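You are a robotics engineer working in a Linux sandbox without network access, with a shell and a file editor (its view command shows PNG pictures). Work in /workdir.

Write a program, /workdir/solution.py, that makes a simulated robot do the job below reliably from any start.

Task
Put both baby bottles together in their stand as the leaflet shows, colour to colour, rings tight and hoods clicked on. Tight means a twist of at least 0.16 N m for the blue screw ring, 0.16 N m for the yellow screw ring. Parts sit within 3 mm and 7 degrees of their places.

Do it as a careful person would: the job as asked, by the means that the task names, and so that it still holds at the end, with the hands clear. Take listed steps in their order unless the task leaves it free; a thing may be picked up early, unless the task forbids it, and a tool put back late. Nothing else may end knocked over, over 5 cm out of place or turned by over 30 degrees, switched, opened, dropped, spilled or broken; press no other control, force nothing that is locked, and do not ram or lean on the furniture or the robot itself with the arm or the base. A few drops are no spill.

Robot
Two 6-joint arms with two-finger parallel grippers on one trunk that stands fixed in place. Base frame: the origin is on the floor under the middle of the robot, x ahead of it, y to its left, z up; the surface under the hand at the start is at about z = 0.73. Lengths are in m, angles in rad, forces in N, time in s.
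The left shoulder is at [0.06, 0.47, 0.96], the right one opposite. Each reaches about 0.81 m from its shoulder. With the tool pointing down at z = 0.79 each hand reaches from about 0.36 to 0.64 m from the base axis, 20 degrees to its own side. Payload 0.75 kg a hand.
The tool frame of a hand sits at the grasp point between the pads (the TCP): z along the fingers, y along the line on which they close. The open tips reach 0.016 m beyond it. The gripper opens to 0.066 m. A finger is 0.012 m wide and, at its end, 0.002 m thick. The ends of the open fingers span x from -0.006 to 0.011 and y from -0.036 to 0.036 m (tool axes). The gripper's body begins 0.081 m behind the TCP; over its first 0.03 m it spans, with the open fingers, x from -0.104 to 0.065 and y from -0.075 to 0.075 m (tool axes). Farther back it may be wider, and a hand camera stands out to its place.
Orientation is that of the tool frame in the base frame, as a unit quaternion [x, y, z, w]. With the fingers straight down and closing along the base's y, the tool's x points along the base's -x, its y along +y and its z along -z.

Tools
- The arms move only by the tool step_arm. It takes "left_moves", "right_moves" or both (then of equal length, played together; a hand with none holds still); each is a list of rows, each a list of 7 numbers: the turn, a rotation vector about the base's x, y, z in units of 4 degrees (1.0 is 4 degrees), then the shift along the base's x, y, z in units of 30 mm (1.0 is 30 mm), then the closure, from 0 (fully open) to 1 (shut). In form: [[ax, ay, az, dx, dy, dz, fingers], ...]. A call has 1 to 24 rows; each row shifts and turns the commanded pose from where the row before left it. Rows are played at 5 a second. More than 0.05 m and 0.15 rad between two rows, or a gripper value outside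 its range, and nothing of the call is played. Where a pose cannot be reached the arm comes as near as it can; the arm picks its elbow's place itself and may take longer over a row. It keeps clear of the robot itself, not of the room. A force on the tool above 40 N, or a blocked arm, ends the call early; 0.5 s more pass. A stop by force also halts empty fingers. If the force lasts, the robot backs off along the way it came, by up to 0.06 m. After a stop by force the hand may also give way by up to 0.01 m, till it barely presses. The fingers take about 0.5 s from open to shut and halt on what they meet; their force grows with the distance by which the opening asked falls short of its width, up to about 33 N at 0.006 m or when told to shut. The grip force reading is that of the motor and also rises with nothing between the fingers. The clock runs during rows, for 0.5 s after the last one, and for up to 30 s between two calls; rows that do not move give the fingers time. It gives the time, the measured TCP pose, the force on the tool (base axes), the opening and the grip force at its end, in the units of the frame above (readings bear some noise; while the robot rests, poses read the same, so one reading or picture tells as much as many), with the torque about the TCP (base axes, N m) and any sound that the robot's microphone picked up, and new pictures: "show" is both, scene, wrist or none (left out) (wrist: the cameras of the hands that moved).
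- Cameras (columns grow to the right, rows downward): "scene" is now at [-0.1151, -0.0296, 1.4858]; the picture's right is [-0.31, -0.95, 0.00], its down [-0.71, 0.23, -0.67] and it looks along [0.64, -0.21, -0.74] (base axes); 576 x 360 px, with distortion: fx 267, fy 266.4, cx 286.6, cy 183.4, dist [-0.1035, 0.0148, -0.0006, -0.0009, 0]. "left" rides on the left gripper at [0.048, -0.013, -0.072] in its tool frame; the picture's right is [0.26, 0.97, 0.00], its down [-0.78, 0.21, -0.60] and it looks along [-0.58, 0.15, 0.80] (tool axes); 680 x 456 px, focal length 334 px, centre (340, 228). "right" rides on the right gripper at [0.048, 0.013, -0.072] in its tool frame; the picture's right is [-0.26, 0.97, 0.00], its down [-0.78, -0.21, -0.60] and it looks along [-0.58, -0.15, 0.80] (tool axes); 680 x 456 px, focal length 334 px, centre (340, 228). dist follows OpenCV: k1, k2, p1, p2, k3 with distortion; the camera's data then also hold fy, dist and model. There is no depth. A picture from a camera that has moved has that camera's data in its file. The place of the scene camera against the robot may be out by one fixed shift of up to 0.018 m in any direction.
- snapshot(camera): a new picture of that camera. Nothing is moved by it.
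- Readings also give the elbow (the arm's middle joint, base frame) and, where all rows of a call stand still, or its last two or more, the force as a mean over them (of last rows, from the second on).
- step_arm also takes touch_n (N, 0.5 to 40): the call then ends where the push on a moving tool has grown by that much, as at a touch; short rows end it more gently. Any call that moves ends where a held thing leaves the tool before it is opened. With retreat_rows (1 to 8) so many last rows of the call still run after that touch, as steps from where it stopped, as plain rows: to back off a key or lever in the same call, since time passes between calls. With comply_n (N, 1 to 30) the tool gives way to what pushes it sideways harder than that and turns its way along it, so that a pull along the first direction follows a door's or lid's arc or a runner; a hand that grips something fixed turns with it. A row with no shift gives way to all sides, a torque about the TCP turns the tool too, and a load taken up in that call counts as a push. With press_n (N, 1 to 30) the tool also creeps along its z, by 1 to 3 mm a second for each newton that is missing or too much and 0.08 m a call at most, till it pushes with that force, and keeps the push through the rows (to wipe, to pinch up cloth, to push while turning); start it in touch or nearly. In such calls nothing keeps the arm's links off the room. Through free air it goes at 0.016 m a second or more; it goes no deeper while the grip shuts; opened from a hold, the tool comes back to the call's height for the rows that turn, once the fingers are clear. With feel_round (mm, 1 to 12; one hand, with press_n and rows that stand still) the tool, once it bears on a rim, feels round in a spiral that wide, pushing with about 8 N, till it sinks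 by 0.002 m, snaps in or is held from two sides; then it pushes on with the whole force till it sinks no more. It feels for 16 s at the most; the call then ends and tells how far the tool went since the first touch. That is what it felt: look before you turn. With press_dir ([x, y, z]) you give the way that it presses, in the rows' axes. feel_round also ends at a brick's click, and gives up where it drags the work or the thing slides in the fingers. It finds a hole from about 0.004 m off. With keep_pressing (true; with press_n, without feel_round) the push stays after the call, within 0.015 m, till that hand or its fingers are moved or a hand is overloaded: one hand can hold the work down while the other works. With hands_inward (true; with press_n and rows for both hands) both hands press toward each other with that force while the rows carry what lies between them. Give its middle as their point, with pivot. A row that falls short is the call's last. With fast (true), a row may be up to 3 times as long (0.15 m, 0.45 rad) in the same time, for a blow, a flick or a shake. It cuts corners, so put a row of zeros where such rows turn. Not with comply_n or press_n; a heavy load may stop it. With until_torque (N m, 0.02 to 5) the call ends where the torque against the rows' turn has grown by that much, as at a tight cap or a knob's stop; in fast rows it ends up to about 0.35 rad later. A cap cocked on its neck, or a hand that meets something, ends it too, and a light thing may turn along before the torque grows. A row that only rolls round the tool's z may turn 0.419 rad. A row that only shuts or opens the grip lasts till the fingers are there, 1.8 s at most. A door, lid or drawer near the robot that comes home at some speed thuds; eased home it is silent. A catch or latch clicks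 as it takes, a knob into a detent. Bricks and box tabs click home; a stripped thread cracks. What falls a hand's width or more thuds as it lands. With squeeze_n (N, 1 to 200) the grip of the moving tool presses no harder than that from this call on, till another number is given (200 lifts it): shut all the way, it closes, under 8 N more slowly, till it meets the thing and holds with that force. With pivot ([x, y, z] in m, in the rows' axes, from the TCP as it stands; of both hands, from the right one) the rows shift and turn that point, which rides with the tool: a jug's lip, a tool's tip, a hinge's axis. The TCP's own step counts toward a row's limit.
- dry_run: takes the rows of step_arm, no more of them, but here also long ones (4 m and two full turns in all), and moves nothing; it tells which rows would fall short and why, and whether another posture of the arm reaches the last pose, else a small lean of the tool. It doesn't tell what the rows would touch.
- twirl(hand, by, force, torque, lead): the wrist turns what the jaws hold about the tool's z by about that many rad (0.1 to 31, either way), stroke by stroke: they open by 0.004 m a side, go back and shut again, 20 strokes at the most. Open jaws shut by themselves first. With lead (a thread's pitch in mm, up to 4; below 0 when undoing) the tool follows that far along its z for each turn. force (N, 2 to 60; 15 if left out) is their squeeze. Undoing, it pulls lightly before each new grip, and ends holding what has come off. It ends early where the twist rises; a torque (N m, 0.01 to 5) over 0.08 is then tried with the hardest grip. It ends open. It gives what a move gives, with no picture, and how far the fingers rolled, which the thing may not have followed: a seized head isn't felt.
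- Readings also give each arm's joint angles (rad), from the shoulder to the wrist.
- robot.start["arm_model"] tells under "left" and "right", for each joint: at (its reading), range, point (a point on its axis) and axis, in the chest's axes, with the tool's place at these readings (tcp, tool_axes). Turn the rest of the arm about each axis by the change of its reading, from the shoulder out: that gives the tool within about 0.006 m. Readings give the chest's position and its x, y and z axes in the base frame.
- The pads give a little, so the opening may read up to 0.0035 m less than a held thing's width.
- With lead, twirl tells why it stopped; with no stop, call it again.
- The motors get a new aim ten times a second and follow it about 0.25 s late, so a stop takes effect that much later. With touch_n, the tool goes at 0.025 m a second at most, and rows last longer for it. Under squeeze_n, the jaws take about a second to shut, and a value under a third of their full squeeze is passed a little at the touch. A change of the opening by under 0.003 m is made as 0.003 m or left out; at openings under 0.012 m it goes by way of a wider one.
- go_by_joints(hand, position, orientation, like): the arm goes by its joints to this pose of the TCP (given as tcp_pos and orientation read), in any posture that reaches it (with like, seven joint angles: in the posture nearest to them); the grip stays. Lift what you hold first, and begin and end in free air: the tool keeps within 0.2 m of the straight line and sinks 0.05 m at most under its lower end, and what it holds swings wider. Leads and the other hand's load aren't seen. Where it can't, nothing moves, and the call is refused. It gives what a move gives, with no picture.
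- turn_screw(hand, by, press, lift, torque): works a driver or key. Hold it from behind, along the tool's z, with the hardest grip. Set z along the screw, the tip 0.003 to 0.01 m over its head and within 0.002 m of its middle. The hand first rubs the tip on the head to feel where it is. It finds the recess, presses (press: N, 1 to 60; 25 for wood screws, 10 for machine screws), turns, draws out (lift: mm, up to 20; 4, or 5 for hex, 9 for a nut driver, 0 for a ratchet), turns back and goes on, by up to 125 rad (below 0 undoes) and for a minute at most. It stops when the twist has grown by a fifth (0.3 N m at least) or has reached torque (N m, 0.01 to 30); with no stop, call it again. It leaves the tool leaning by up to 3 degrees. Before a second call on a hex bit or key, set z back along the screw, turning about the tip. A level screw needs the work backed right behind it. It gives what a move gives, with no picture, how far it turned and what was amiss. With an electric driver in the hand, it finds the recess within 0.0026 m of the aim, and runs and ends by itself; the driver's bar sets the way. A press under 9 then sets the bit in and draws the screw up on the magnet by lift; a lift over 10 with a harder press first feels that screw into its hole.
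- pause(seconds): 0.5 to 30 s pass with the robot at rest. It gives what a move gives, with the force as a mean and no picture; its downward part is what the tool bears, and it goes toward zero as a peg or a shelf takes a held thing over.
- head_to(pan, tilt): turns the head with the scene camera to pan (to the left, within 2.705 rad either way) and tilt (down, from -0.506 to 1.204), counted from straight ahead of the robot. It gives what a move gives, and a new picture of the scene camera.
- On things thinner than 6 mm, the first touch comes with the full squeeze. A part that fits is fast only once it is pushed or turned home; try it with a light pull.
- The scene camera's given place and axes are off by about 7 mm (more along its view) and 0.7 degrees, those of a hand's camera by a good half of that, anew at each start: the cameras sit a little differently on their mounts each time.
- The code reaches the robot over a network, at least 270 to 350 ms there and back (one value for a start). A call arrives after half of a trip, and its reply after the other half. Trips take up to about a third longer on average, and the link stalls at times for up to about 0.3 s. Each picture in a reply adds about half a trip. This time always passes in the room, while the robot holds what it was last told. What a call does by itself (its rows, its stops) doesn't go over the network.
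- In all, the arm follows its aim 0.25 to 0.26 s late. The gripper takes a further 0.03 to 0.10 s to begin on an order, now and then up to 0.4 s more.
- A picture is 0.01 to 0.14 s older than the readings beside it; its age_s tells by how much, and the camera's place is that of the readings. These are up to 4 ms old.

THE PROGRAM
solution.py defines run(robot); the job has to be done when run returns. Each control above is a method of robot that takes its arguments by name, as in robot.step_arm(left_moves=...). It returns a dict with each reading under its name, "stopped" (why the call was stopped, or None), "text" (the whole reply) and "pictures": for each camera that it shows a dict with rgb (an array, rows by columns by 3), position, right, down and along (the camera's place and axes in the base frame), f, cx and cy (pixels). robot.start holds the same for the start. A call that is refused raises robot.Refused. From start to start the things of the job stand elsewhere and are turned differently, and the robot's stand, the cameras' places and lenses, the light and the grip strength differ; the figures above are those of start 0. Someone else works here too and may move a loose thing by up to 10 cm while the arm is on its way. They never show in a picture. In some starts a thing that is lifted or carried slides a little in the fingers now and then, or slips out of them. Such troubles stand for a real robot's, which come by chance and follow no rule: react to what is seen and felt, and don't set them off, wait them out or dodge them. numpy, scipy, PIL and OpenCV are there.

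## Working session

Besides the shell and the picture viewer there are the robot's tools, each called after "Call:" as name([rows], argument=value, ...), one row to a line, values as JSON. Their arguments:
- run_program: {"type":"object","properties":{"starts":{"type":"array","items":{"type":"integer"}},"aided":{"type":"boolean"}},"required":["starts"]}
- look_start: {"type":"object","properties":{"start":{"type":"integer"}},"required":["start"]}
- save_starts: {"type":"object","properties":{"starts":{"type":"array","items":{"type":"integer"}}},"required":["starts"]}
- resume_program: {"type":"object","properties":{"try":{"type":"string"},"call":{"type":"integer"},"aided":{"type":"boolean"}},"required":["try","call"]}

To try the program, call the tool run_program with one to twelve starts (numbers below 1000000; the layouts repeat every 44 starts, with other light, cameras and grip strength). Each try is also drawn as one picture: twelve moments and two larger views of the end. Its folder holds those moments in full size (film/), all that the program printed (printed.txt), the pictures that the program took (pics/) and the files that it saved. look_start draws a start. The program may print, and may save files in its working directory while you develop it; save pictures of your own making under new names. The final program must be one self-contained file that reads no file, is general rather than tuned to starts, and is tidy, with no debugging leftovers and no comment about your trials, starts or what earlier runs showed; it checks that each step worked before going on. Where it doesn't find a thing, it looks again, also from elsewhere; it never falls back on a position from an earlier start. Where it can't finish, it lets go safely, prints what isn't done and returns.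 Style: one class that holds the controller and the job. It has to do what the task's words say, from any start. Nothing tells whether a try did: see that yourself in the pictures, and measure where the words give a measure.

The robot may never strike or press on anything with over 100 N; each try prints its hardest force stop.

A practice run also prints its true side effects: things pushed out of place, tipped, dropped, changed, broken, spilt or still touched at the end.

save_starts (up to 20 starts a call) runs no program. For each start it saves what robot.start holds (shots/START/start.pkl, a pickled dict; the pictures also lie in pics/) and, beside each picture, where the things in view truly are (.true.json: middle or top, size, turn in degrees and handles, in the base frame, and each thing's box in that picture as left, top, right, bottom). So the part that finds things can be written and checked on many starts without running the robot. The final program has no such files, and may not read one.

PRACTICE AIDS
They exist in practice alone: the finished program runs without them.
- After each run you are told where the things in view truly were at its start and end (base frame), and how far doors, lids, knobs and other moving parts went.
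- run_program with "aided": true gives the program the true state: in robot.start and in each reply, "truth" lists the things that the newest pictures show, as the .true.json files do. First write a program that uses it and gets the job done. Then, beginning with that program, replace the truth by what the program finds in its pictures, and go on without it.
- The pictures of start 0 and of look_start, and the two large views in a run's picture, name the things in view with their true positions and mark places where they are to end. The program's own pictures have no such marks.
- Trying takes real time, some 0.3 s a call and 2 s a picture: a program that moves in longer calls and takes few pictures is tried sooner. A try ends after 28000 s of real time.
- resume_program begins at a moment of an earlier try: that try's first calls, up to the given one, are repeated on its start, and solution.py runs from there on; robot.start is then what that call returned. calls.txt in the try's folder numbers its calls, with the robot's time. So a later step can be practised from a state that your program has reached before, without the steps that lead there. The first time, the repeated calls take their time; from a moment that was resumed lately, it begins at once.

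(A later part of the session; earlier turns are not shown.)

```bash
cd /workdir; cat dev/p2.py
```

```text
class BottleJob:
    """The controller and the job. A step that fails raises RuntimeError; the job then looks again and retries."""

    def __init__(self, robot):
        self.robot, self.reading = robot, robot.start
        self.arms = {hand: SimpleNamespace(calibration=np.zeros(15), aim=forward(hand, self.joints(hand) - SAG),
                                           closure=0.0, load=None, grasp=None, hold=None, taken_at=0.0) for hand in SHOULDER}
        self.rng = np.random.default_rng(0)
        self.head, self.scene_error = HEAD_POSES[0], np.zeros(6)
        self.board, self.stand = make_thing("board", "green"), make_thing("stand", "white")
        self.loose = [make_thing(kind, "tan" if kind == "teat" else colour) for kind, colour in ORDER]
        self.things = []
        self.stacks = {}
        self.sounds = ""

    # Kinematics

    def joints(self, hand):
        axes = Rotation.from_quat(self.reading[hand + "_orientation"]).as_matrix()
        return inverse(hand, np.array(self.reading[hand + "_tcp_pos"]), axes)

    def tool(self, hand, q=None, calibration=None):
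        """The true pose of the tool at these joint readings."""
        c = self.arms[hand].calibration if calibration is None else calibration
        p, axes = forward(hand, (self.joints(hand) if q is None else q) + c[:6])
        return p + c[12:], axes

    def camera(self, hand, q, calibration=None):
        c = self.arms[hand].calibration if calibration is None else calibration
        offset, mount = camera_mount(hand)
        return compose(self.tool(hand, q, c), (offset + c[6:9], turn(c[9:12]) @ mount))

    def joints_for(self, hand, pose):
        c = self.arms[hand].calibration
        return inverse(hand, pose[0] - c[12:], pose[1]) - c[:6]

    def line(self, hand, pose, step=0.03, start=None):
        """Joint waypoints along a straight line of the tool."""
        p, axes = start or self.tool(hand)
        shift, rotation = pose[0] - p, turn_of(pose[1] @ axes.T)
        count = int(max(1, np.ceil(np.linalg.norm(shift) / step), np.ceil(np.linalg.norm(rotation) / 0.1)))
        return [self.joints_for(hand, (p + shift * t, turn(rotation * t) @ axes)) for t in np.arange(1, count + 1) / count]

    @staticmethod
    def sweep(hand, start, end):
        """Joint waypoints along a straight line of the joints."""
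        poses = [forward(hand, start + (end - start) * t) for t in np.linspace(0, 1, 9)]
        need = max(max(np.linalg.norm(b[0] - a[0]) / 0.028, np.linalg.norm(turn_of(b[1] @ a[1].T)) / 0.11)
                   for a, b in zip(poses, poses[1:]))
        count = int(np.ceil(8 * need)) or 1
        return [start + (end - start) * (i + 1) / count for i in range(count)]

    # Room to move

    def ground(self, points):
        on_board = (abs((points - self.board.p) @ self.board.R)[..., :2] < self.board.shape.half).all(-1)
        return np.where(on_board, BOARD_Z, TABLE_Z)

    def others(self, *ignored):
        return [thing for thing in self.things if not any(thing is other for other in (self.board, *ignored))]

    def room(self, pose, obstacles, extra=()):
        """The least distance of the open gripper, and of extra points on it, from the table, the leaflet and the obstacles."""
        local = np.vstack([GRIPPER, *extra])
        points = local @ pose[1].T + pose[0]
        over = points[:, 2] - self.ground(points)
        over += np.where(local[:, 2] > -0.01, np.minimum(4 * over, 0.012), 0)
        before_leaflet = self.board.p[0] + LEAFLET + 0.6 * (points[:, 2] - TABLE_Z) - points[:, 0]
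        near = [thing for thing in obstacles if np.linalg.norm(thing.p - pose[0]) < 0.35]
        return min(over.min(), before_leaflet.min() + 0.01, *(distance_to(thing, points) for thing in near))

    def load_points(self, hand):
        arm = self.arms[hand]
        return [arm.load.shape.hull @ arm.grasp[1] + invert(arm.grasp)[0]] if arm.load else []

    def strain(self, hand, pose):
        """How awkward a pose is for the arm; infinite where it can't take it."""
        reach = np.linalg.norm(pose[0] - self.arms[hand].calibration[12:] - HAND * pose[1][:, 2] - SHOULDER[hand])
        body = pose[0] - 0.14 * pose[1][:, 2]
        before_chest = body[0] - CHEST_X + max(0, body[2] - CHEST_Z) * 5
        if reach > REACH or before_chest < 0:
            return np.inf
        q = self.joints_for(hand, pose)
        if (q < JOINT_RANGE[0]).any() or (q > JOINT_RANGE[1]).any():
            return np.inf
        return 8 * max(0, reach - 0.56, 0.02 - before_chest) + 0.6 * max(0, 0.6 - q[4]) + 0.1 * abs(q[3]) + 0.1 * abs(q[5])

    def effort(self, hand, pose, rise, obstacles, limit=3.0):
        """The cost of coming down to a pose from that far above it; infinite beyond the limit."""
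        cost = (np.pi - tilt_of(pose[1])) ** 2
        for height in (0, rise):
            cost += self.strain(hand, raised(pose, height)) / 2 if cost < limit else np.inf
        if cost < limit:
            room = min(self.room(raised(pose, height), obstacles) for height in (0, 0.025))
            cost += 60 * max(0, 0.015 - room) if room > 0.004 else np.inf
        return cost if cost < limit else np.inf

    # Motion

    def command_for(self, hand, q, press=0.0):
        """The pose to ask for so that the soft joints rest at q and press down with that force."""
        give = jacobian(hand, q)[2] * press / STIFFNESS if press else 0
        return forward(hand, q - SAG - give)

    def follow(self, hand, path, rest=0, press=0.0, **options):
        """Plays joint waypoints, then that many rows at rest."""
        arm, rows = self.arms[hand], []
        for q, force in zip(path, np.broadcast_to(press, len(path))):
            (p, axes), arm.aim = arm.aim, self.command_for(hand, q, force)
            row = np.r_[turn_of(arm.aim[1] @ axes.T), arm.aim[0] - p]
            count = 1 + int(max(np.linalg.norm(row[:3]) / 0.145, np.linalg.norm(row[3:]) / 0.048))
            rows += [[*(row / count / np.repeat([np.radians(4), 0.03], 3)).tolist(), arm.closure]] * count
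        rows += [[0.0] * 6 + [arm.closure]] * rest
        for first in range(0, len(rows), 24):
            self.reading = self.robot.step_arm(**{hand + "_moves": rows[first:first + 24]}, **options)
            self.log(hand)  #D
            self.sounds += " ".join(line for line in self.reading["text"].splitlines() if line.startswith("heard"))
            if self.reading["stopped"] or "out of reach" in self.reading["text"]:
                arm.aim = forward(hand, self.joints(hand))
                raise RuntimeError(f"the {hand} arm stopped short: {self.reading['stopped'] or 'out of reach'}")

    def grip(self, hand, closure, **options):
        self.arms[hand].closure = closure
        self.follow(hand, [], rest=1, **options)
        return self.reading[hand + "_gripper_width"]

    def trim(self, hand, pose, point=np.zeros(3), gain=1.0):
        """Takes the tool's miss of a pose as an error of the command; gives the miss at a point of the tool."""
        arm, (p, axes), (now, now_axes) = self.arms[hand], pose, self.tool(hand)
        miss = p + axes @ point - now - now_axes @ point
        rotation = turn_of(axes @ now_axes.T)
        rotation *= gain * (np.linalg.norm(rotation) > 0.012)
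        arm.aim = arm.aim[0] - gain * miss + np.cross(rotation, axes @ point), turn(-rotation) @ arm.aim[1]
        return miss

    def settle(self, hand, pose, point=np.zeros(3), within=0.001, tries=5):
        """Comes down to a pose, always the same way for the joints' friction, till a point of the tool is in place."""
        arm = self.arms[hand]
        p, axes = self.tool(hand, self.joints_for(hand, pose) - RUN_UP)
        back = p - pose[0] + HAND * (pose[1] - axes)[:, 2]
        start = pose[0] + 0.025 * back / back[2] + 0.01 * unit(np.cross(UP, pose[0] - SHOULDER[hand])), pose[1]
        corner = pose[0] + 0.014 * back / back[2], pose[1]
        for attempt in range(tries):
            path = self.line(hand, start, 0.015)
            self.follow(hand, path + path[-1:] + self.line(hand, corner, 0.004, start) + self.line(hand, pose, 0.0025, corner), 1)
            miss = self.trim(hand, pose, point, 0)
            askew = np.linalg.norm(turn_of(pose[1] @ self.tool(hand)[1].T))
            self.note(f"      settle {attempt} miss {np.round(miss * 1000, 1)} {askew:.3f}")  #D
            if np.linalg.norm(miss[:2]) < within and abs(miss[2]) < 0.003 and askew < 0.02:
                arm.aim = arm.aim[0] - miss[2] * UP, arm.aim[1]
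                return
            self.trim(hand, pose, point, 0.7 if attempt else 1.0)
        if np.linalg.norm(miss) > 0.006:
            raise RuntimeError(f"the {hand} hand doesn't come to its place")

    def travel(self, hand, goal):
        """Goes to a pose in free air, no higher than the things on the way ask for."""
        start, extra, obstacles = self.tool(hand), self.load_points(hand), self.others(self.arms[hand].load)
        wanted = min(0.022, self.room(goal, obstacles, extra) - 0.003)
        for lift in np.arange(0, 0.3, 0.02):
            first = raised(start, lift)
            last = raised(goal, max(0, first[0][2] - goal[0][2]) if lift else 0)
            across = self.sweep(hand, self.joints_for(hand, first), self.joints_for(hand, last))
            if all(self.room(pose, obstacles, extra) > wanted for pose in [first] + [self.tool(hand, q) for q in across]):
                break
        else:
            raise RuntimeError(f"the {hand} hand finds no free way")
        rise = self.line(hand, first, 0.015, start) if lift else []
        descent = self.line(hand, goal, 0.02, last) if last[0][2] > goal[0][2] else []
        self.follow(hand, rise + rise[-1:] + across + across[-1:] * 2 + descent, rest=1)
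        if np.linalg.norm(self.tool(hand)[0] - goal[0]) > 0.04:
            raise RuntimeError(f"the {hand} hand was held up on its way")

    def park(self, hand):
        if np.linalg.norm(self.tool(hand)[0] - PARK[hand]) > 0.04:
            self.travel(hand, (PARK[hand], tool_axes(0, 0)))

    def make_way_for(self, hand):
        self.park("left" if hand == "right" else "right")

    # Seeing

    def scene_view(self):
        self.reading = self.robot.head_to(pan=self.head[0], tilt=self.head[1])
        picture = self.reading["pictures"]["scene"]
        rgb = np.asarray(picture["rgb"])
        view = SimpleNamespace(hand=None, f=2 * picture["f"], centre=np.array(rgb.shape[1::-1]) - 0.5, error=self.scene_error)
        lens = np.array([[picture["f"], 0, picture["cx"] - 0.5], [0, picture.get("fy", picture["f"]), picture["cy"] - 0.5], [0, 0, 1]])
        straight = np.array([[view.f, 0, view.centre[0]], [0, view.f, view.centre[1]], [0, 0, 1]])
        lookup = cv2.initUndistortRectifyMap(lens, np.array(picture.get("dist", np.zeros(5)), float), None, straight,
                                             (2 * rgb.shape[1], 2 * rgb.shape[0]), cv2.CV_32FC1)
        view.given = np.array(picture["position"]), self.camera_axes(picture)
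        return self.develop(view, cv2.remap(rgb, *lookup, cv2.INTER_CUBIC))

    def hand_view(self, hand):
        self.follow(hand, [], rest=1, show="wrist")
        picture = self.reading["pictures"][hand]
        view = SimpleNamespace(hand=hand, f=picture["f"], centre=np.array([picture["cx"], picture["cy"]]) - 0.5, error=np.zeros(6))
        view.q = inverse(hand, np.array(self.reading[hand + "_tcp_pos"]), self.camera_axes(picture) @ camera_mount(hand)[1].T)
        return self.develop(view, np.asarray(picture["rgb"]))

    @staticmethod
    def camera_axes(picture):
        return Rotation.from_matrix(np.column_stack([picture["right"], picture["down"], picture["along"]])).as_matrix()

    def develop(self, view, rgb):
        self.keep(view, rgb)  #D
        view.image = (cv2.GaussianBlur(rgb.astype(np.float32), (0, 0), 0.7) * 100).astype(np.uint16)
        view.maps, view.held = colour_maps(rgb), []
        self.aim_view(view)
        return view

    def aim_view(self, view):
        p, axes = self.camera(view.hand, view.q) if view.hand else view.given
        view.p, view.R = p + view.error[:3], turn(view.error[3:]) @ axes

    def look_around(self, hand, points):
        """A picture of each point that the hand can get a view of, each from another side."""
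        self.make_way_for(hand)
        views = []
        for point in points:
            for _ in range(200):
                heading = bearing(hand, point) + self.rng.uniform(-0.7, 0.7)
                axes = tool_axes(heading, self.rng.uniform(-0.1, 0.55)) @ about_z(self.rng.choice([-1.4, -0.7, 0, 0, 0.7, 1.4]))
                sight = axes @ [self.rng.uniform(-0.5, -0.25), self.rng.uniform(-0.2, 0.2), 1]
                offset = axes @ camera_mount(hand)[0]
                height = max(0.92, point[2] + 0.1) + self.rng.uniform(0, 0.06)
                pose = point + sight * (height + offset[2] - point[2]) / sight[2] - offset, axes
                if self.strain(hand, pose) < 0.45 and self.room(pose, self.others()) > 0.035:
                    self.travel(hand, pose)
                    views.append(self.hand_view(hand))
                    break
        return views

    def look_beside(self, hand, pose):
        """Two pictures of what lies under a pose, past the fingers and their load."""
        across = unit(pose[1][:, 1] * [1, 1, 0])
        backward = np.cross(UP, across) * (0.015 + 0.1 * pose[1][2, 0])
        obstacles, views = self.others(self.arms[hand].load), []
        for side in (1, -1, 0.5, -0.5, 0):
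            choices = [(pose[0] + 0.065 * side * across + backward + lift * UP, pose[1]) for lift in np.arange(0, 0.1, 0.015)]
            free = [p for p in choices if self.strain(hand, p) < np.inf and self.room(p, obstacles, self.load_points(hand)) > 0.018]
            if free and len(views) < 2:
                self.travel(hand, free[0])
                views.append(self.inspect(hand) if self.arms[hand].load else self.hand_view(hand))
        return views or [self.hand_view(hand)]

    def adjust(self, matches, things, calibrate=False):
        """One Gauss-Newton step on the things' poses and, if asked, on the arms' calibration and each view's own error."""
        matches = [match for match in matches if match is not None and len(match.points)]
        views = list({id(match.view): match.view for match in matches}.values()) if calibrate else []
        column, spreads, misses = {}, [], []

        def add(key, spread, miss):
            column[key] = slice(len(spreads), len(spreads) + len(spread))
            spreads.extend(spread)
            misses.extend(miss)

        for thing in things:
            p, axes, spread = thing.prior
            rotation = turn_of(turn_between(axes[:, 2], thing.R[:, 2]) if thing.shape.round else thing.R @ axes.T)
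            add(id(thing), spread, np.r_[(thing.p - p) @ thing.R, rotation @ thing.R])
        for hand in self.arms if calibrate else ():
            add(hand, CALIBRATION_SPREAD, self.arms[hand].calibration)
        for view in views:
            add(id(view), np.repeat((0.0003, 0.001) if view.hand else (0.015, 0.015), 3), view.error)
        normal = np.diag(np.array(spreads) ** -2.0)
        gradient = normal @ misses
        motions = {}
        for view in views:
            motion = np.zeros((6, len(spreads)))
            motion[:, column[id(view)]] = np.eye(6)
            if view.hand:
                p, axes = self.camera(view.hand, view.q)
                for i, d in enumerate(np.eye(15) * 1e-5):
                    moved, turned = self.camera(view.hand, view.q, self.arms[view.hand].calibration + d)
                    motion[:, column[view.hand].start + i] = np.r_[moved - p, turn_of(turned @ axes.T)] / 1e-5
            motions[id(view)] = twist_about(view.p, np.eye(3)) @ motion
        for match in matches:
            motion = -motions[id(match.view)] if calibrate else np.zeros((6, len(spreads)))
            motion[:, column[id(match.thing)]] = twist_about(match.thing.p, match.thing.R)
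            square, slope = twist_equations(match)
            used = np.flatnonzero(motion.any(0))
            normal[np.ix_(used, used)] += motion[:, used].T @ square @ motion[:, used]
            gradient += motion.T @ slope
        step = -np.linalg.solve(normal, gradient)
        for thing in things:
            change = step[column[id(thing)]]
            thing.p, thing.R = thing.p + thing.R @ change[:3], thing.R @ turn(change[3:])
        for hand in self.arms if calibrate else ():
            self.arms[hand].calibration = self.arms[hand].calibration + step[column[hand]]
        for view in views:
            view.error = view.error + step[column[id(view)]]
            self.aim_view(view)

    def fit(self, views, things, distances=(), spans=(10, 6, 4, 3, 2), calibrate=False):
        """Fits the things to the pictures, by colour within the distances, then by edges within the spans.

        Gives the share of each one's outline that the pictures confirm."""
        for distance in distances:
            matches = [match_blob(view, thing, self.things, distance) for view in views for thing in things]
            for _ in range(6 if calibrate else 3):
                self.adjust(matches, things, calibrate)
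            for view in views:
                self.aim_view(view)
        for span in spans:
            matches = [match_edges(view, thing, self.things, span) for view in views for thing in things]
            for _ in range(3):
                self.adjust(matches, things, calibrate)
        own = [[match for match in matches if match is not None and match.thing is thing] for thing in things]
        return [sum(match.confirmed for match in some) / max(30, sum(match.expected for match in some)) for some in own]

    def refine(self, thing, views, shift, tilt):
        """Fits a thing that should be near its pose, searching ever wider till it fits well; gives the best share."""
        set_prior(thing, shift, tilt)
        fits = []
        for distances, spans in (((), (8, 5, 3, 2)), ((), (24, 16, 10, 6, 4, 3, 2)), ((0.012,), (12, 8, 5, 3, 2))):
            thing.p, thing.R = thing.prior[:2]
            fits.append((*self.fit(views, [thing], distances, spans), thing.p, thing.R))
            if fits[-1][0] > 0.85:
                break
        share, thing.p, thing.R = max(fits, key=lambda fit: fit[0])
        return share

    def knows(self, thing):
        return any(thing is other for other in self.things)

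    def forget(self, thing):
        self.things = [other for other in self.things if other is not thing]

    def near_edge(self, p):
        outside = (abs((p - self.board.p) @ self.board.R)[:2] - self.board.shape.half).max()
        return abs(outside) < 0.03

    def guesses(self, view, thing, attitudes):
        """Poses on the table at which the thing would explain a patch of its colour, best first."""
        shape, colour, offset = thing.pieces[-1]
        patches = np.where(covered(view, self.things), 0, view.maps[COLOURS.index(colour)])
        scale = pixels_per_metre(view, on_level(view, view.centre[None], BOARD_Z)[0].clip([0.2, -0.5, 0], [0.6, 0.3, 1]))
        step = max(3, int(0.014 * scale))
        rows, columns = np.nonzero(cv2.blur(patches, (3 * step, 3 * step))[::step, ::step] > 50)
        pixels = np.column_stack([columns, rows]) * step
        found = []
        for axes in attitudes:
            middle = axes @ (offset + UP * shape.height / 2)
            foot = -(shape.hull @ axes[2]).min() if thing.shape.round else 0
            places = on_level(view, pixels, BOARD_Z + foot + middle[2])
            for pixel, place in zip(pixels, places):
                if (place[:2] > WORK_AREA[0]).all() and (place[:2] < [self.board.p[0] + LEAFLET, WORK_AREA[1, 1]]).all():
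                    level = self.ground(place) + foot + middle[2]
                    thing.p, thing.R = on_level(view, pixel[None], level)[0] - middle, axes
                    match = match_blob(view, thing, self.things, 0.009)
                    if match is not None:
                        p = on_level(view, (pixel + match.shift)[None], level)[0] - middle
                        found.append((match.score * min(1, match.count / 30), p, axes))
        best = []
        for _, p, axes in sorted(found, key=lambda guess: -guess[0]):
            if len(best) < 3 and all(np.linalg.norm(p - a) > 0.015 or np.linalg.norm(axes - b) > 0.9 for a, b in best):
                best.append((p, axes))
        return best

    def locate(self, thing, views):
        """Fits a thing that is roughly placed; one that seems to stand flat is set on what it stands on."""
        flat = not thing.shape.round or (not any(view.hand for view in views) and tilt_of(thing.R) < 0.01)
        set_prior(thing, [0.012, 0.012, 0.0005 if flat else 0.005], 0.003 if flat else 0.25)
        share, = self.fit(views, [thing], (0.012,), (12, 8, 6, 4, 3, 2))
        if not flat and tilt_of(thing.R) < 0.07 and abs(lowest(thing) - self.ground(thing.p)) < 0.004:
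            thing.p, thing.R = np.r_[middle_of(thing)[:2], self.ground(thing.p)], np.eye(3)
            set_prior(thing, [0.003, 0.003, 0.0003], 0.001)
            share, = self.fit(views, [thing], spans=(4, 3, 2))
        return share

    def search(self, thing, views, enough, fallen=False):
        """Looks for a thing among what the known things don't explain, and adds it to them if it is found."""
        self.forget(thing)
        attitudes = [about_z(a) for a in SPINS] if thing.kind == "stand" else [np.eye(3)]
        if fallen:
            attitudes += [about_z(a) @ about_y(tilt) for tilt in PARTS[thing.kind].rests for a in SPINS[::2 if tilt < 3 else 24]]
        best, before = (0, thing.p, thing.R), (thing.p, thing.R)
        for view in views:
            for thing.p, thing.R in self.guesses(view, thing, attitudes):
                share = self.locate(thing, views)
                self.note(f"      guess {thing.name} {share:.2f} {np.round(thing.p, 3)} {tilt_of(thing.R):.2f}")  #D
                best = max(best, (share, thing.p, thing.R), key=lambda fit: fit[0])
                if share > 0.88:
                    break
            if best[0] > 0.8:
                break
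        thing.p, thing.R = best[1:] if best[0] > enough else before
        if best[0] > enough:
            self.things.append(thing)
        return best[0] > enough

    def search_missing(self, views):
        for enough, fallen in ((0.78, False), (0.55, True)):
            for part in self.loose:
                if not self.knows(part):
                    self.search(part, views, enough, fallen)

    def find_board(self, scene):
        rows, columns = np.nonzero(cv2.erode(scene.maps[COLOURS.index("green")], np.ones((3, 3), np.uint8)) > 150)
        points = on_level(scene, np.column_stack([columns, rows]), BOARD_Z)[:, :2]
        points = points[(points > WORK_AREA[0]).all(1) & (points < WORK_AREA[1]).all(1)]
        if len(points) < 2000:
            return False
        low, high = np.percentile(points, [0.5, 99.5], axis=0)
        self.board.p, self.board.R = np.r_[(low + high) / 2, TABLE_Z], np.eye(3)
        set_prior(self.board, [0.02, 0.02, 0.0005], 0.002)
        self.fit([scene], [self.board], spans=(20, 12, 6, 3))
        self.things = [self.board]
        return True

    def overview(self, scene):
        if not (self.find_board(scene) and self.search(self.stand, [scene], 0.35)):
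            return False
        for part in self.loose:
            self.search(part, [scene], 0.45)
        return True

    def calibrate(self, views, distances):
        """Fits both arms and all known things to the pictures together, and drops the things that they don't bear out."""
        for thing in self.things:
            level = not thing.shape.round or (tilt_of(thing.R) < 0.05 and not self.near_edge(thing.p))
            set_prior(thing, [0.02, 0.02, 0.0004 if level else 0.006], 0.002 if level else 0.2)
        shares = self.fit(views, self.things, distances, (10, 6, 4, 3, 2) if distances else (4, 3, 2), calibrate=True)
        self.note("calibrate " + " ".join(f"{t.name} {s:.2f}" for t, s in zip(self.things, shares)))  #D
        self.things = [thing for thing, share in zip(self.things, shares) if share > (0.78 if distances else 0.55) or not thing.shape.round]
        return np.median(shares) > 0.5

    def identify(self, scene, views):
        """Calibrates the arms and finds the parts."""
        if not self.calibrate([scene] + views, (0.035, 0.012)):
            return False
        self.search_missing(views)
        self.calibrate([scene] + views, ())
        self.scene_error = scene.error
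        for part in self.loose:
            if self.knows(part):
                self.locate(part, views)
        return True

    def survey(self):
        for hand in self.arms:
            self.travel(hand, (PARK[hand], tool_axes(0, 0)))
        for self.head in HEAD_POSES:
            scene = self.scene_view()
            if not self.overview(scene):
                continue
            views = []
            for hand, side in (("right", -1), ("left", 1)):
                places = np.column_stack([np.resize([0.05, -0.04, 0.1], 9), side * np.linspace(0.24, -0.08, 9), np.full(9, 0.03)])
                views += self.look_around(hand, self.board.p + places)
            self.dump_survey(scene, views)  #D
            if self.identify(scene, views):
                return
            for arm in self.arms.values():
                arm.calibration = np.zeros(15)
            self.park("left")
        raise RuntimeError("the stand and the parts weren't found")
```

```bash
cd /workdir; sed -n 1,280p dev/p3.py
```

```text
    def confirms(self, view, thing):
        """Whether the picture shows the thing in its place, or can't show it."""
        match = match_edges(view, thing, self.things, 4)
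        self.note(f"      confirm {thing.name} {match and (match.confirmed, match.expected)}")  #D
        return match is None or match.expected < 15 or match.confirmed > 0.45 * match.expected

    def find_stand(self, views, anywhere=False):
        """Fits the stand with all that stands in it, then each bottle in its socket; tells whether it was found."""
        stand, things = self.stand, self.things
        whole = make_thing("stand", "white", np.r_[stand.p[:2], BOARD_Z], stand.R)
        whole.pieces[1:1] = [(shape, shade, offset + SOCKET_AT[colour])
                             for colour, stack in self.stacks.items() for shape, shade, offset in stack.pieces]
        self.things = [self.board] + self.others(stand, *self.stacks.values(), *(arm.load for arm in self.arms.values()))
        share = self.refine(whole, views, [0.006, 0.006, 0.0005], 0.002)
        found = share > 0.58 or anywhere and self.search(whole, views, 0.55)
        self.things = things
        self.note(f"      stand {share:.2f} {found} moved {np.round((whole.p - stand.p) * 1000, 1)} yaw {np.degrees(turn_of(whole.R)[2]):.1f}")  #D
        if found:
            stand.p, stand.R = whole.p, about_z(turn_of(whole.R)[2])
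            for colour, stack in self.stacks.items():
                stack.p, stack.R = stand.p + stand.R @ SOCKET_AT[colour], np.eye(3)
                set_prior(stack, [0.0008, 0.0008, 0.0002], 0.001)
                self.fit(views, [stack], spans=(5, 3, 2))
        self.sketch(views[0], "stand")  #D
        self.sketch(views[-1], "stand")  #D
        return found

    def check_stand(self, views):
        if not self.find_stand(views):
            raise RuntimeError("the stand isn't where it was")

    def review(self):
        """Checks from the head that all things are where they were, and looks for those that aren't."""
        for hand in self.arms:
            self.park(hand)
        scene = self.scene_view()
        for part in self.loose:
            if self.knows(part) and not self.confirms(scene, part):
                self.forget(part)
        if not self.confirms(scene, self.stand):
            self.find_stand([scene], anywhere=True)
            self.check_stand(self.study(self.stand.p))
        missing = [part for part in self.loose if not self.knows(part)]
        self.search_missing([scene])
        self.note(f"   missing {[part.name for part in missing]}") if missing else None  #D
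        for part in missing:
            self.forget(part)
        for part in missing:
            if not self.knows(part):
                self.search_missing(self.study(np.r_[middle_of(part)[:2], BOARD_Z + 0.02]))

    def study(self, p, count=3):
        """Pictures of a place from several sides, by the nearer hand."""
        return self.look_around(min(self.arms, key=lambda hand: np.linalg.norm(SHOULDER[hand] - p)), [p] * count)

    def hunt(self, part, colour):
        """Looks for a missing part in its seat, then all over the table; tells whether it is in its seat."""
        if self.on_seat(part, colour, self.study(self.seat(part, colour))):
            return True
        for place in [np.array([x, y, BOARD_Z]) for y in (-0.1, -0.32, 0.12, -0.55, 0.35) for x in (0.28, 0.54)]:
            if not self.knows(part):
                self.search_missing(self.study(place, 2))
        if not self.knows(part):
            raise RuntimeError(f"the {part.name} wasn't found")
        return False

    # Planning

    def seat(self, part, colour):
        foot = self.stacks[colour].p if colour in self.stacks else self.stand.p + self.stand.R @ SOCKET_AT[colour]
        return foot + PARTS[part.kind].seat * UP

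    def part_for(self, kind, colour):
        parts = [part for part in self.loose if part.kind == kind and part.colour in (colour, "tan")]
        return max(parts, key=lambda part: (self.knows(part), part.p @ self.stand.R @ SOCKET_AT[colour]))

    def grips(self, part):
        """Each hand, grasp and hold for a part; from its foot's side the fingers can take it only where it is widest."""
        return [(hand, grasp_of(hold, lean), hold) for hand in self.arms for hold in map(HOLDS.get, PARTS[part.kind].holds)
                for lean in LEANS if abs(lean) < 1.5 or hold.width > 2 * part.shape.radius - 0.001]

    def efforts(self, grips, frame, obstacles):
        """For each grip of a part that has this pose, the least effort, and the pose spun about its axis for that."""
        costs, frames = np.full(len(grips), 3.0), [None] * len(grips)
        for turned in (spun(frame, spin) for spin in SPINS):
            for i, (hand, grasp, hold) in enumerate(grips):
                if turned[1][2] @ grasp[1][:, 2] < -0.2:
                    cost = hold.bother + self.effort(hand, compose(turned, grasp), 0.085, obstacles, costs[i] - hold.bother)
                    if cost < costs[i]:
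                        costs[i], frames[i] = cost, turned
        return np.where(costs < 3, costs, np.inf), frames

    def foresee(self, part):
        """What will stand in the way when it is this part's turn."""
        kinds = list(PARTS)[:list(PARTS).index(part.kind) + 1]
        towers = [make_thing("bottle", colour, self.stand.p + self.stand.R @ at) for colour, at in SOCKET_AT.items()]
        for tower in towers:
            tower.pieces = [(SHAPES[kind], tower.colour, PARTS[kind].seat * UP) for kind in kinds]
        return towers + [thing for thing in self.others(part) if thing.kind not in kinds[:-1]]

    def hemmed_in(self, part):
        """Whether a part can be gripped much better now than at its turn."""
        if part.shifted or not self.knows(part):
            return False
        now, later = (min(self.efforts(self.grips(part), (part.p, part.R), obstacles)[0])
                      for obstacles in (self.others(part), self.foresee(part)))
        return later > max(0.65, now + 0.2)

    def spots(self, part, lying):
        """Poses on free parts of the board, near both arms, in which to set a part down."""
        grid = [self.board.p + self.board.R @ (x, y, BOARD_Z - TABLE_Z) for x in np.linspace(-0.115, 0.115, 13)
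                for y in np.linspace(-0.245, 0.245, 25)]
        room = [min(distance_to(thing, np.array([p + 0.005 * UP])) for thing in self.others(part)) for p in grid]
        remote = [max(np.linalg.norm((p - shoulder)[:2]) for shoulder in SHOULDER.values()) for p in grid]
        order = np.argsort(np.array(remote) - 2 * np.minimum(room, 0.09))
        frames = []
        for i in order:
            if len(frames) < 18 and room[i] > 0.046 and all(np.linalg.norm(grid[i] - p) > 0.035 for p, _ in frames):
                frames.append((np.r_[grid[i][:2], BOARD_Z], np.eye(3)))
        for i in [i for i in order if lying and room[i] > 0.04 + part.shape.height / 2][:8:4]:
            for axes in (about_z(a) @ about_y(tilt) for tilt in PARTS[part.kind].rests if tilt < 3 for a in SPINS[::2]):
                foot = grid[i][:2] - axes[:2, 2] * part.shape.height / 2
                frames.append((np.r_[foot, BOARD_Z - (part.shape.hull @ axes[2]).min()], axes))
        return frames

    def plan(self, part, colour, early, holder=None):
        """The next move: a grip, the part's pose as it is picked up or put down, and whether that is its seat.

        A part goes by way of the board where no single grip serves well, or where it is too early for its seat."""
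        grips, seat = self.grips(part), self.seat(part, colour)
        count, around_seat = len(grips), self.others(part, self.stacks.get(colour))
        if holder:
            first = np.r_[np.full(count, np.inf), 0]
            grips.append((holder, self.arms[holder].grasp, self.arms[holder].hold))
        else:
            first, starts = self.efforts(grips, (part.p, part.R), around_seat if part.p[2] > 0.8 else self.others(part))
        onward, ends = self.efforts(grips, (seat, np.eye(3)), around_seat)
        onward[[hold.bother > 0 for _, _, hold in grips]] = np.inf
        rest = onward + (np.inf if early else 0)
        if min(first + rest) > RELAY_EFFORT + 0.6:
            lying = not any(cost < 1.5 and tilt_of(grasp[1]) > 2.1 for cost, (_, grasp, _) in zip(first, grips))
            obstacles = self.others(part) + (self.foresee(part)[:2] if early else [])
            tables = [self.efforts(grips, spot, obstacles) for spot in self.spots(part, lying)]
            for costs, frames in tables * 2:
                detour = costs + RELAY_EFFORT + min((costs + onward)[:count])
                ends = [new if better else old for new, old, better in zip(frames, ends, detour < rest)]
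                rest, onward = np.minimum(rest, detour), np.minimum(onward, detour)
        i = np.argmin(first + rest)
        if first[i] + rest[i] == np.inf:
            raise RuntimeError(f"no grip brings the {part.name} to its place")
        self.note(f"   plan {part.name}->{colour} {grips[i][0]} lean {np.pi - tilt_of(grips[i][1][1]):.2f} low {grips[i][2].low} cost {first[i]:.2f}+{rest[i]:.2f} from {np.round(part.p, 3)} to {np.round(ends[i][0], 3)} tilt {tilt_of(ends[i][1]):.2f} early {early}")  #D
        return grips[i], (ends if holder else starts)[i], ends[i][0] is seat

    def plan_stroke(self, stack):
        """The hand, the grasp and the run of headings that turn a ring farthest with the least lean."""
        strokes = []
        for hand in self.arms:
            spins = bearing(hand, stack.p) + np.arange(13, -14, -1) * 0.135
            for lean in np.arange(0, 0.85, 0.1):
                grasp = grasp_of(HOLDS["collar"], lean)
                costs = np.array([self.effort(hand, compose((stack.p + RING_HOME * UP, about_z(spin)), grasp), 0.04,
                                              self.others(stack), lean ** 2 + 0.55) for spin in spins])
                able = np.flatnonzero(costs < np.inf)
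                for run in np.split(able, np.flatnonzero(np.diff(able) > 1) + 1):
                    if len(run) > 6:
                        strokes.append((2 * lean ** 2 + 7 / len(run), hand, grasp, spins[run]))
        if not strokes:
            raise RuntimeError("no hand can turn the ring")
        return min(strokes, key=lambda stroke: stroke[0])[1:]

    # Handling

    def lower(self, hand, pose, height, beyond=0.0):
        """Comes down to a pose from that far above it in short stages; tells whether nothing was in the way."""
        stages = [raised(pose, h) for h in np.linspace(height, 0.002, 2 + int(height / 0.014))]
        for above, below in zip(stages, stages[1:]):
            self.follow(hand, self.line(hand, below, 0.003, above))
            miss = self.trim(hand, below, gain=0)
            self.note(f"      lower {(below[0][2] - pose[0][2]) * 1000:.0f} miss {np.round(miss * 1000, 1)} F {self.reading[hand + '_ft_force']} w {self.reading[hand + '_gripper_width']}")  #D
            if miss[2] < -0.0047:
                return False
            self.trim(hand, below, gain=0.6 if miss[2] > -0.0025 else 0)
        self.follow(hand, self.line(hand, raised(pose, -beyond), 0.003, stages[-1]), rest=1)
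        self.note(f"      lowered miss {np.round((pose[0] - self.tool(hand)[0]) * 1000, 1)} F {self.reading[hand + '_ft_force']} w {self.reading[hand + '_gripper_width']}")  #D
        return True

    def rise(self, hand, height):
        self.follow(hand, self.line(hand, raised(self.tool(hand), height), 0.008), rest=1)

    def let_go(self, hand):
        """Takes the weight off the hand, opens it and lifts it clear of what it held."""
        arm, tool = self.arms[hand], self.tool(hand)
        part, arm.load = arm.load, None
        self.follow(hand, self.line(hand, tool))
        self.grip(hand, 0.0)
        if part:
            (part.p, part.R), part.squash = compose(tool, invert(arm.grasp)), np.ones(3)
            self.rise(hand, highest(part) + 0.04 - tool[0][2])

    def holds(self, hand):
        return self.reading[hand + "_gripper_width"] > 0.3 * self.arms[hand].hold.width

    def inspect(self, hand):
        """Measures how the held part sits in the fingers; gives the picture."""
        arm, view = self.arms[hand], self.hand_view(hand)
        part, kind, tool = arm.load, PARTS[arm.load.kind], self.tool(hand, view.q)
        if not self.holds(hand):
            raise RuntimeError(f"the {part.name} slipped out of the fingers")
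        if part.kind in SOFT:
            dent = max(0, arm.hold.width - self.reading[hand + "_gripper_width"] - 0.0004)
            part.squash[1] = 1 - min(dent, 0.006) / HOLDS[kind.holds[0]].width
        share = 0.0
        for slide, swing in ((0, 0), (0.005, 0), (0, 2.5), (0, -2.5), (0.01, 0), (0.016, 0), (0.023, 0)):
            if share < 0.8:
                part.p, part.R = raised(compose((tool[0], tool[1] @ about_y(swing * kind.sway)), invert(arm.grasp)), -slide)
                fitted = self.refine(part, [view], [0.003, 0.0005, 0.003], [0.004, kind.sway])
                if not share or fitted > share + 0.05:
                    share, best = fitted, (part.p, part.R)
        part.p, part.R = best
        self.note(f"      held {share:.2f} w {self.reading[hand + '_gripper_width']} foot {np.round(invert(arm.grasp)[0] * 1000, 1)} -> {np.round(compose(invert(tool), (part.p, part.R))[0] * 1000, 1)} axis {np.round(arm.grasp[1][2], 3)} -> {np.round(tool[1].T @ part.R[:, 2], 3)}")  #D
        self.sketch(view, "held", part)  #D
        if share < 0.58:
            raise RuntimeError(f"the {part.name} isn't seen clearly in the fingers")
        arm.grasp, view.held = compose(invert((part.p, part.R)), tool), [SimpleNamespace(**vars(part))]
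        return view

    def check_hold(self, hand):
        arm = self.arms[hand]
        if arm.grasp[0][2] - arm.taken_at > PARTS[arm.load.kind].slack:
            raise RuntimeError(f"the {arm.load.name} slid in the fingers")

    def confirm_near(self, thing, views):
        """Corrects the pose of a thing that should be about where it was."""
        before, flat = (thing.p, thing.R), tilt_of(thing.R) < 0.03
        share = self.refine(thing, views, [0.005, 0.005, 0.0005] if flat else 0.004, 0.002 if flat else 0.05)
        self.note(f"      near {thing.name} {share:.2f} moved {np.round((thing.p - before[0]) * 1000, 1)}")  #D
        self.sketch(views[-1], "near")  #D
        if share < 0.5:
            thing.p, thing.R = before
            raise RuntimeError(f"the {thing.name} isn't where it was")

    def close_on(self, hand, hold, pose, axis, tries):
        """Shuts the fingers, again a little up or down the axis while they catch the wrong width; gives the pose that did it."""
        for attempt in range(tries):
            if attempt:
                self.grip(hand, 0.0)
                pose = pose[0] + 0.0015 * np.sign(error) * axis, pose[1]
                self.settle(hand, pose)
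            error = self.grip(hand, 1.0, squeeze_n=hold.squeeze) - hold.width
            self.note(f"      gripped {error + hold.width:.4f} {self.reading[hand + '_finger_force']}")  #D
            if -0.008 < error < 0.002:
                return pose
            if error < -0.9 * hold.width:
                break
        raise RuntimeError(f"the {hand} hand's fingers didn't close on their part")

    def pick(self, part, hand, grasp, hold):
        arm = self.arms[hand]
        height = highest(part) + 0.034 - compose((part.p, part.R), grasp)[0][2]
        self.travel(hand, raised(compose((part.p, part.R), grasp), height + 0.015))
        self.confirm_near(part, [self.hand_view(hand)])
        pose = compose((part.p, part.R), grasp)
        self.settle(hand, raised(pose, height), within=0.002)
        if not self.lower(hand, pose, height, 0.001):
            raise RuntimeError(f"the {hand} hand met something over the {part.name}")
        self.close_on(hand, hold, pose, part.R[:, 2], 3 if part.kind == "teat" else 1)
        arm.load, arm.hold, arm.taken_at = part, hold, grasp[0][2]
        arm.grasp = (self.tool(hand)[0] - part.p) @ part.R * [1, 0, 1], grasp[1]
        self.rise(hand, 0.025)
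        self.inspect(hand)
        self.check_hold(hand)

    def set_down(self, hand, frame):
        pose = compose(frame, self.arms[hand].grasp)
        self.settle(hand, raised(pose, 0.025), within=0.004)
        self.lower(hand, pose, 0.025, 0.003)
        self.let_go(hand)

    def set_aside(self, hand, frame):
```

```bash
cd /workdir; sed -n 281,560p dev/p3.py
```

```text
        part = self.arms[hand].load
        self.travel(hand, raised(compose(frame, self.arms[hand].grasp), 0.05))
        self.inspect(hand)
        self.set_down(hand, frame)
        part.p, part.R = frame

    def unload(self, hand):
        """Sets the held part down on the nearest good spot, by feel."""
        arm, choices = self.arms[hand], []
        for spot in self.spots(arm.load, True):
            (cost,), (frame,) = self.efforts([(hand, arm.grasp, arm.hold)], spot, self.others(arm.load))
            choices.append((cost + 2 * tilt_of(spot[1]) + 3 * np.linalg.norm(spot[0] - self.tool(hand)[0]), frame))
        cost, frame = min(choices, key=lambda choice: choice[0], default=(np.inf, None))
        if cost == np.inf:
            raise RuntimeError(f"there is no room for the {arm.load.name}")
        self.travel(hand, raised(compose(frame, arm.grasp), 0.04))
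        self.set_down(hand, frame)

    def deliver(self, hand, colour, axes):
        """Lines the held part up over its seat, by eye, and lets it go once it has sunk into it.

        Where it meets the rim it is lifted and tried again, a little along the camera's sight, which is judged least well."""
        arm = self.arms[hand]
        part, kind, self.sounds, aside = arm.load, PARTS[arm.load.kind], "", 0

        def pose(height):
            return compose((self.seat(part, colour) + aside + height * UP, axes), arm.grasp)

        def lined_up(height, within, tilt):
            miss = part.p - self.seat(part, colour) - aside - height * UP
            self.note(f"      lined up {height} {np.round(miss * 1000, 1)} tilt {tilt_of(part.R):.3f} {self.true_offset(part, colour)}")  #D
            return np.linalg.norm(miss[:2]) < within and abs(miss[2]) < 0.0033 and tilt_of(part.R) < tilt

        def hover(height, within):
            self.settle(hand, pose(height), invert(arm.grasp)[0], within)
            views.append(self.inspect(hand))
            self.find_stand(views[-4:])

        views = self.look_beside(hand, pose(kind.clear))
        self.check_hold(hand)
        self.check_stand(views)
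        self.travel(hand, pose(kind.clear + 0.024))
        hover(kind.clear, 0.004)
        for nudge in (0, 0, 0.0012, -0.0012)[:kind.tries]:
            aside = nudge * unit(np.cross(pose(0)[1][:, 1], UP))
            for _ in range(3):
                hover(kind.gap, kind.within)
                if lined_up(kind.gap, 1.5 * kind.within, 0.05):
                    break
            if self.lower(hand, pose(0), kind.gap, 0.0015) and self.inspect(hand) and lined_up(0, 0.005, 0.12):
                self.let_go(hand)
                return self.on_seat(part, colour, [self.hand_view(hand)]) or self.on_seat(part, colour, self.study(part.p))
            self.rise(hand, 0.012)
            views.clear()
        self.rise(hand, kind.clear)
        raise RuntimeError(f"the {part.name} didn't go into its seat")

    def on_seat(self, part, colour, views):
        """Whether the pictures show the part in its seat; if so, it joins that bottle."""
        self.forget(part)
        self.things.append(part)
        part.p, part.R = self.seat(part, colour), np.eye(3)
        self.find_stand(views)
        part.p = seat = self.seat(part, colour)
        share = self.refine(part, views, 0.0015, 0.05)
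        miss = part.p - seat
        self.note(f"   on seat {share:.2f} {np.round(miss * 1000, 1)} tilt {tilt_of(part.R):.3f} {self.true_offset(part, colour)}")  #D
        self.sketch(views[0], "seat")  #D
        if share < 0.65 or np.linalg.norm(miss[:2]) > 0.0028 or abs(miss[2]) > 0.003 or tilt_of(part.R) > 0.07:
            self.forget(part)
            if len(views) > 1:
                self.search_askew(part, seat, views)
            return False
        self.loose = [other for other in self.loose if other is not part]
        if part.kind == "bottle":
            part.p, part.R = np.r_[middle_of(part)[:2], BOARD_Z + SOCKET_AT[colour][2]], np.eye(3)
            self.stacks[colour] = part
        else:
            self.stacks[colour].pieces.append((part.shape, part.colour, PARTS[part.kind].seat * UP))
            self.forget(part)
        return True

    def search_askew(self, part, seat, views):
        """Looks for a part that hangs crooked on its seat."""
        fits = []
        for axes in [np.eye(3)] + [about_z(a) @ about_y(tilt) for tilt in (0.3, 0.65, 1.0) for a in SPINS[::3]]:
            part.p, part.R = seat + 0.01 * (UP - axes[:, 2]) + 0.003 * UP, axes
            set_prior(part, 0.008, 0.25)
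            fits.append((*self.fit(views, [part], (0.015,), (12, 8, 5, 3, 2)), part.p, part.R))
        share, part.p, part.R = max(fits, key=lambda fit: fit[0])
        self.note(f"   askew {share:.2f} {np.round((part.p - seat) * 1000, 1)} tilt {tilt_of(part.R):.3f}")  #D
        if share > 0.6:
            self.things.append(part)

    # The steps

    def next_part(self, kind, colour):
        """The part to handle now, its bottle's colour, and whether it is only to be moved out of a tight corner."""
        queue = [(self.part_for(*step), step[1], step != (kind, colour)) for step in ORDER[ORDER.index((kind, colour)):]]
        return next((entry for entry in queue if entry[0].kind != kind and self.hemmed_in(entry[0])), queue[0])

    def mount(self, kind, colour):
        """Brings a part to its seat; first moves aside the parts that would be out of reach later."""
        for _ in range(8):
            self.review()
            for part in self.loose:
                if part.kind == kind and part.colour in (colour, "tan") and not self.knows(part) and self.hunt(part, colour):
                    return
            part, bottle, early = self.next_part(kind, colour)
            part.shifted |= early
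            if (tilt_of(part.R) > 0.03 or self.near_edge(part.p)) and self.locate(part, self.study(middle_of(part))) < 0.55:
                self.forget(part)
                continue
            (hand, grasp, hold), (part.p, part.R), _ = self.plan(part, bottle, early)
            self.make_way_for(hand)
            self.pick(part, hand, grasp, hold)
            _, frame, seated = self.plan(part, bottle, early, hand)
            if not seated:
                self.set_aside(hand, frame)
            elif self.deliver(hand, colour, frame[1]):
                return
        raise RuntimeError(f"the {colour} bottle's {kind} isn't in its place")

    def ring_height(self, stack, views):
        """Measures where a bottle is and how high its ring sits on it."""
        self.check_stand(views)
        shape, colour, offset = stack.pieces.pop()
        ring = make_thing("ring", colour, stack.p + offset)
        share = self.refine(ring, views, [0.0005, 0.0005, 0.002], 0.002)
        height = ring.p[2] - stack.p[2] if share > 0.55 else offset[2]
        stack.pieces.append((shape, colour, height * UP))
        self.note(f"   ring {share:.2f} height {offset[2] * 1000:.1f} -> {height * 1000:.1f} {self.true_ring(colour)}")  #D
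        return height

    def twist(self, hand, path, press):
        """Plays a part of a stroke; gives the torque against it."""
        self.follow(hand, path, press=press)
        self.note(f"      turn {len(path)} F {self.reading[hand + '_ft_force']} T {self.reading[hand + '_ft_torque']} w {self.reading[hand + '_gripper_width']} p {np.round(self.tool(hand)[0] * 1000, 1)}")  #D
        return self.reading[hand + "_ft_torque"][2]

    def stroke(self, hand, path, heights, friction):
        """Turns the gripped ring, pressing on it so that the bottle's foot holds against the twist.

        Near home it goes bit by bit and feels the twist. Gives how far it got and whether the ring is tight."""
        press = SCREW_PRESS * np.interp(heights - RING_HOME, [0.001, 0.0015], [1, 0.75])
        last, twists = max(0, (heights > RING_HOME + 0.001).sum() - 1), [0, 0]
        self.twist(hand, path[:1] * 3 + path[:last + 1], np.r_[press[0] * np.arange(1, 4) / 4, press[:last + 1]])
        while last < len(path) - 1 and not (twists[-2] > TWIST and twists[-1] > 1.4 * TWIST):
            first, last = last + 1, min(last + 3, len(path) - 1)
            twists.append(self.twist(hand, path[first:last + 1], press[first:last + 1]) - friction)
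        self.follow(hand, [path[last]] * 3, press=press[last] * np.array([2, 1, 0]) / 3)
        return last, twists[-2] > TWIST and twists[-1] > 1.4 * TWIST

    def tighten(self, colour):
        """Screws a ring down stroke by stroke, always about the same axis, so that the stand doesn't wander."""
        self.review()
        stack = self.stacks[colour]
        hand, grasp, spins = self.plan_stroke(stack)
        self.note(f"   stroke {hand} lean {np.pi - tilt_of(grasp[1]):.2f} spins {spins[0]:.2f} {spins[-1]:.2f}")  #D

        def pose(spin, height):
            return compose((foot + height * UP, about_z(spin)), grasp)

        def path(heights):
            return [self.joints_for(hand, pose(*at)) for at in np.broadcast(spins, heights)]

        foot = stack.p
        height = self.ring_height(stack, self.look_beside(hand, pose(np.median(spins), RING_HOME + 0.06)))
        foot, last, tight = stack.p, 6, False
        self.travel(hand, pose(spins[0], height + 0.05))
        self.settle(hand, pose(spins[0], height + 0.026), within=0.004)
        friction = np.mean([self.twist(hand, path(height + 0.026)[i:i + 2], 0.0) for i in (1, 3, 5)])
        for _ in range(int(10 * np.pi / np.ptp(spins))):
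            self.follow(hand, path(height + 0.026)[last::-1])
            self.check_stand([self.hand_view(hand)])
            self.note(f"   height {height * 1000:.1f} off {np.round((stack.p - foot) * 1000, 1)} {self.true_ring(colour)}")  #D
            if np.linalg.norm((stack.p - foot)[:2]) > 0.004:
                foot = stack.p
            self.settle(hand, pose(spins[0], height), within=0.0012)
            offset = self.close_on(hand, HOLDS["collar"], pose(spins[0], height), UP, 4)[0][2] - pose(spins[0], height)[0][2]
            heights = np.maximum(RING_HOME, height - PITCH * (spins[0] - spins) / (2 * np.pi))
            last, tight = self.stroke(hand, path(heights + offset), heights, friction)
            height = heights[last]
            stack.pieces[-1] = (*stack.pieces[-1][:2], height * UP)
            self.grip(hand, 0.0)
            self.rise(hand, 0.055 if tight else 0.02)
            if tight:
                break
        if not tight or self.ring_height(stack, [self.hand_view(hand)]) > RING_HOME + 0.0025:
            raise RuntimeError(f"the {colour} ring isn't tight")

    def click(self, colour):
        """Presses on a hood's top with the shut fingers till it is heard to snap."""
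        self.review()
        stack = self.stacks[colour]
        grips = [(hand, grasp_of(HOLDS["top"], lean), HOLDS["top"]) for hand in self.arms for lean in np.arange(0, 0.85, 0.1)]
        costs, frames = self.efforts(grips, (stack.p + stack.pieces[-1][2], np.eye(3)), self.others(stack))
        if min(costs) == np.inf:
            raise RuntimeError(f"no hand can press the {colour} hood")
        (hand, grasp, _), (_, axes) = grips[np.argmin(costs)], frames[np.argmin(costs)]
        self.travel(hand, raised(compose((stack.p + stack.pieces[-1][2], axes), grasp), 0.035))
        self.check_stand([self.hand_view(hand)])
        pose = compose((stack.p + stack.pieces[-1][2], axes), grasp)
        self.grip(hand, 1.0, squeeze_n=200)
        self.settle(hand, raised(pose, 0.008))
        self.lower(hand, pose, 0.008)
        q, force = self.joints_for(hand, pose), 0.0
        while "snap" not in self.sounds and force < 36:
            force += 6
            self.follow(hand, [q] * 3, press=force - np.array([4, 2, 0]))
            self.note(f"      press {force} F {self.reading[hand + '_ft_force']} p {np.round((self.tool(hand)[0] - pose[0]) * 1000, 1)}")  #D
        self.follow(hand, [q] * 4, press=force * np.arange(3, -1, -1) / 4)
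        self.rise(hand, 0.04)
        self.grip(hand, 0.0)
        if "snap" not in self.sounds:
            raise RuntimeError(f"the {colour} hood didn't click")
        self.check_stand([self.hand_view(hand)])

    # The job

    def back_off(self):
        """Sets down what the hands carry, opens them and takes them out of the way."""
        for hand, arm in self.arms.items():
            if arm.load and not self.holds(hand):
                arm.load.squash = np.ones(3)
                self.forget(arm.load)
                arm.load = None
            if arm.load:
                self.unload(hand)
            elif arm.closure:
                self.let_go(hand)
        for hand in self.arms:
            self.park(hand)

    def attempt(self, step, *arguments):
        for failures in range(6):
            try:
                if failures:
                    self.back_off()
                return step(*arguments)
            except (RuntimeError, self.robot.Refused) as trouble:
                print(f"Trouble: {trouble}")
                self.note(f"  !! {trouble} t={self.reading['t']} calls={self.calls}")  #D
        raise RuntimeError("it failed again and again")

    def run(self):
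        steps = [("look at the table", self.survey)]
        for kind, colour in ORDER:
            steps.append((f"put the {kind} for the {colour} socket in place", self.mount, kind, colour))
            if kind == "ring":
                steps.append((f"tighten the {colour} ring", self.tighten, colour))
            if kind == "hood":
                steps.append((f"click the {colour} hood on", self.click, colour))
        try:
            while steps:
                self.checkpoint(steps)  #D
                self.attempt(*steps[0][1:])
                steps.pop(0)
        except RuntimeError:
            print("Not done: " + "; ".join(step[0] for step in steps))
        try:
            self.attempt(self.back_off)
        except RuntimeError:
            print("Not done: clear the hands")
        if not steps:
            print("Both bottles are together in the stand.")


def run(robot):
    BottleJob(robot).run()
```

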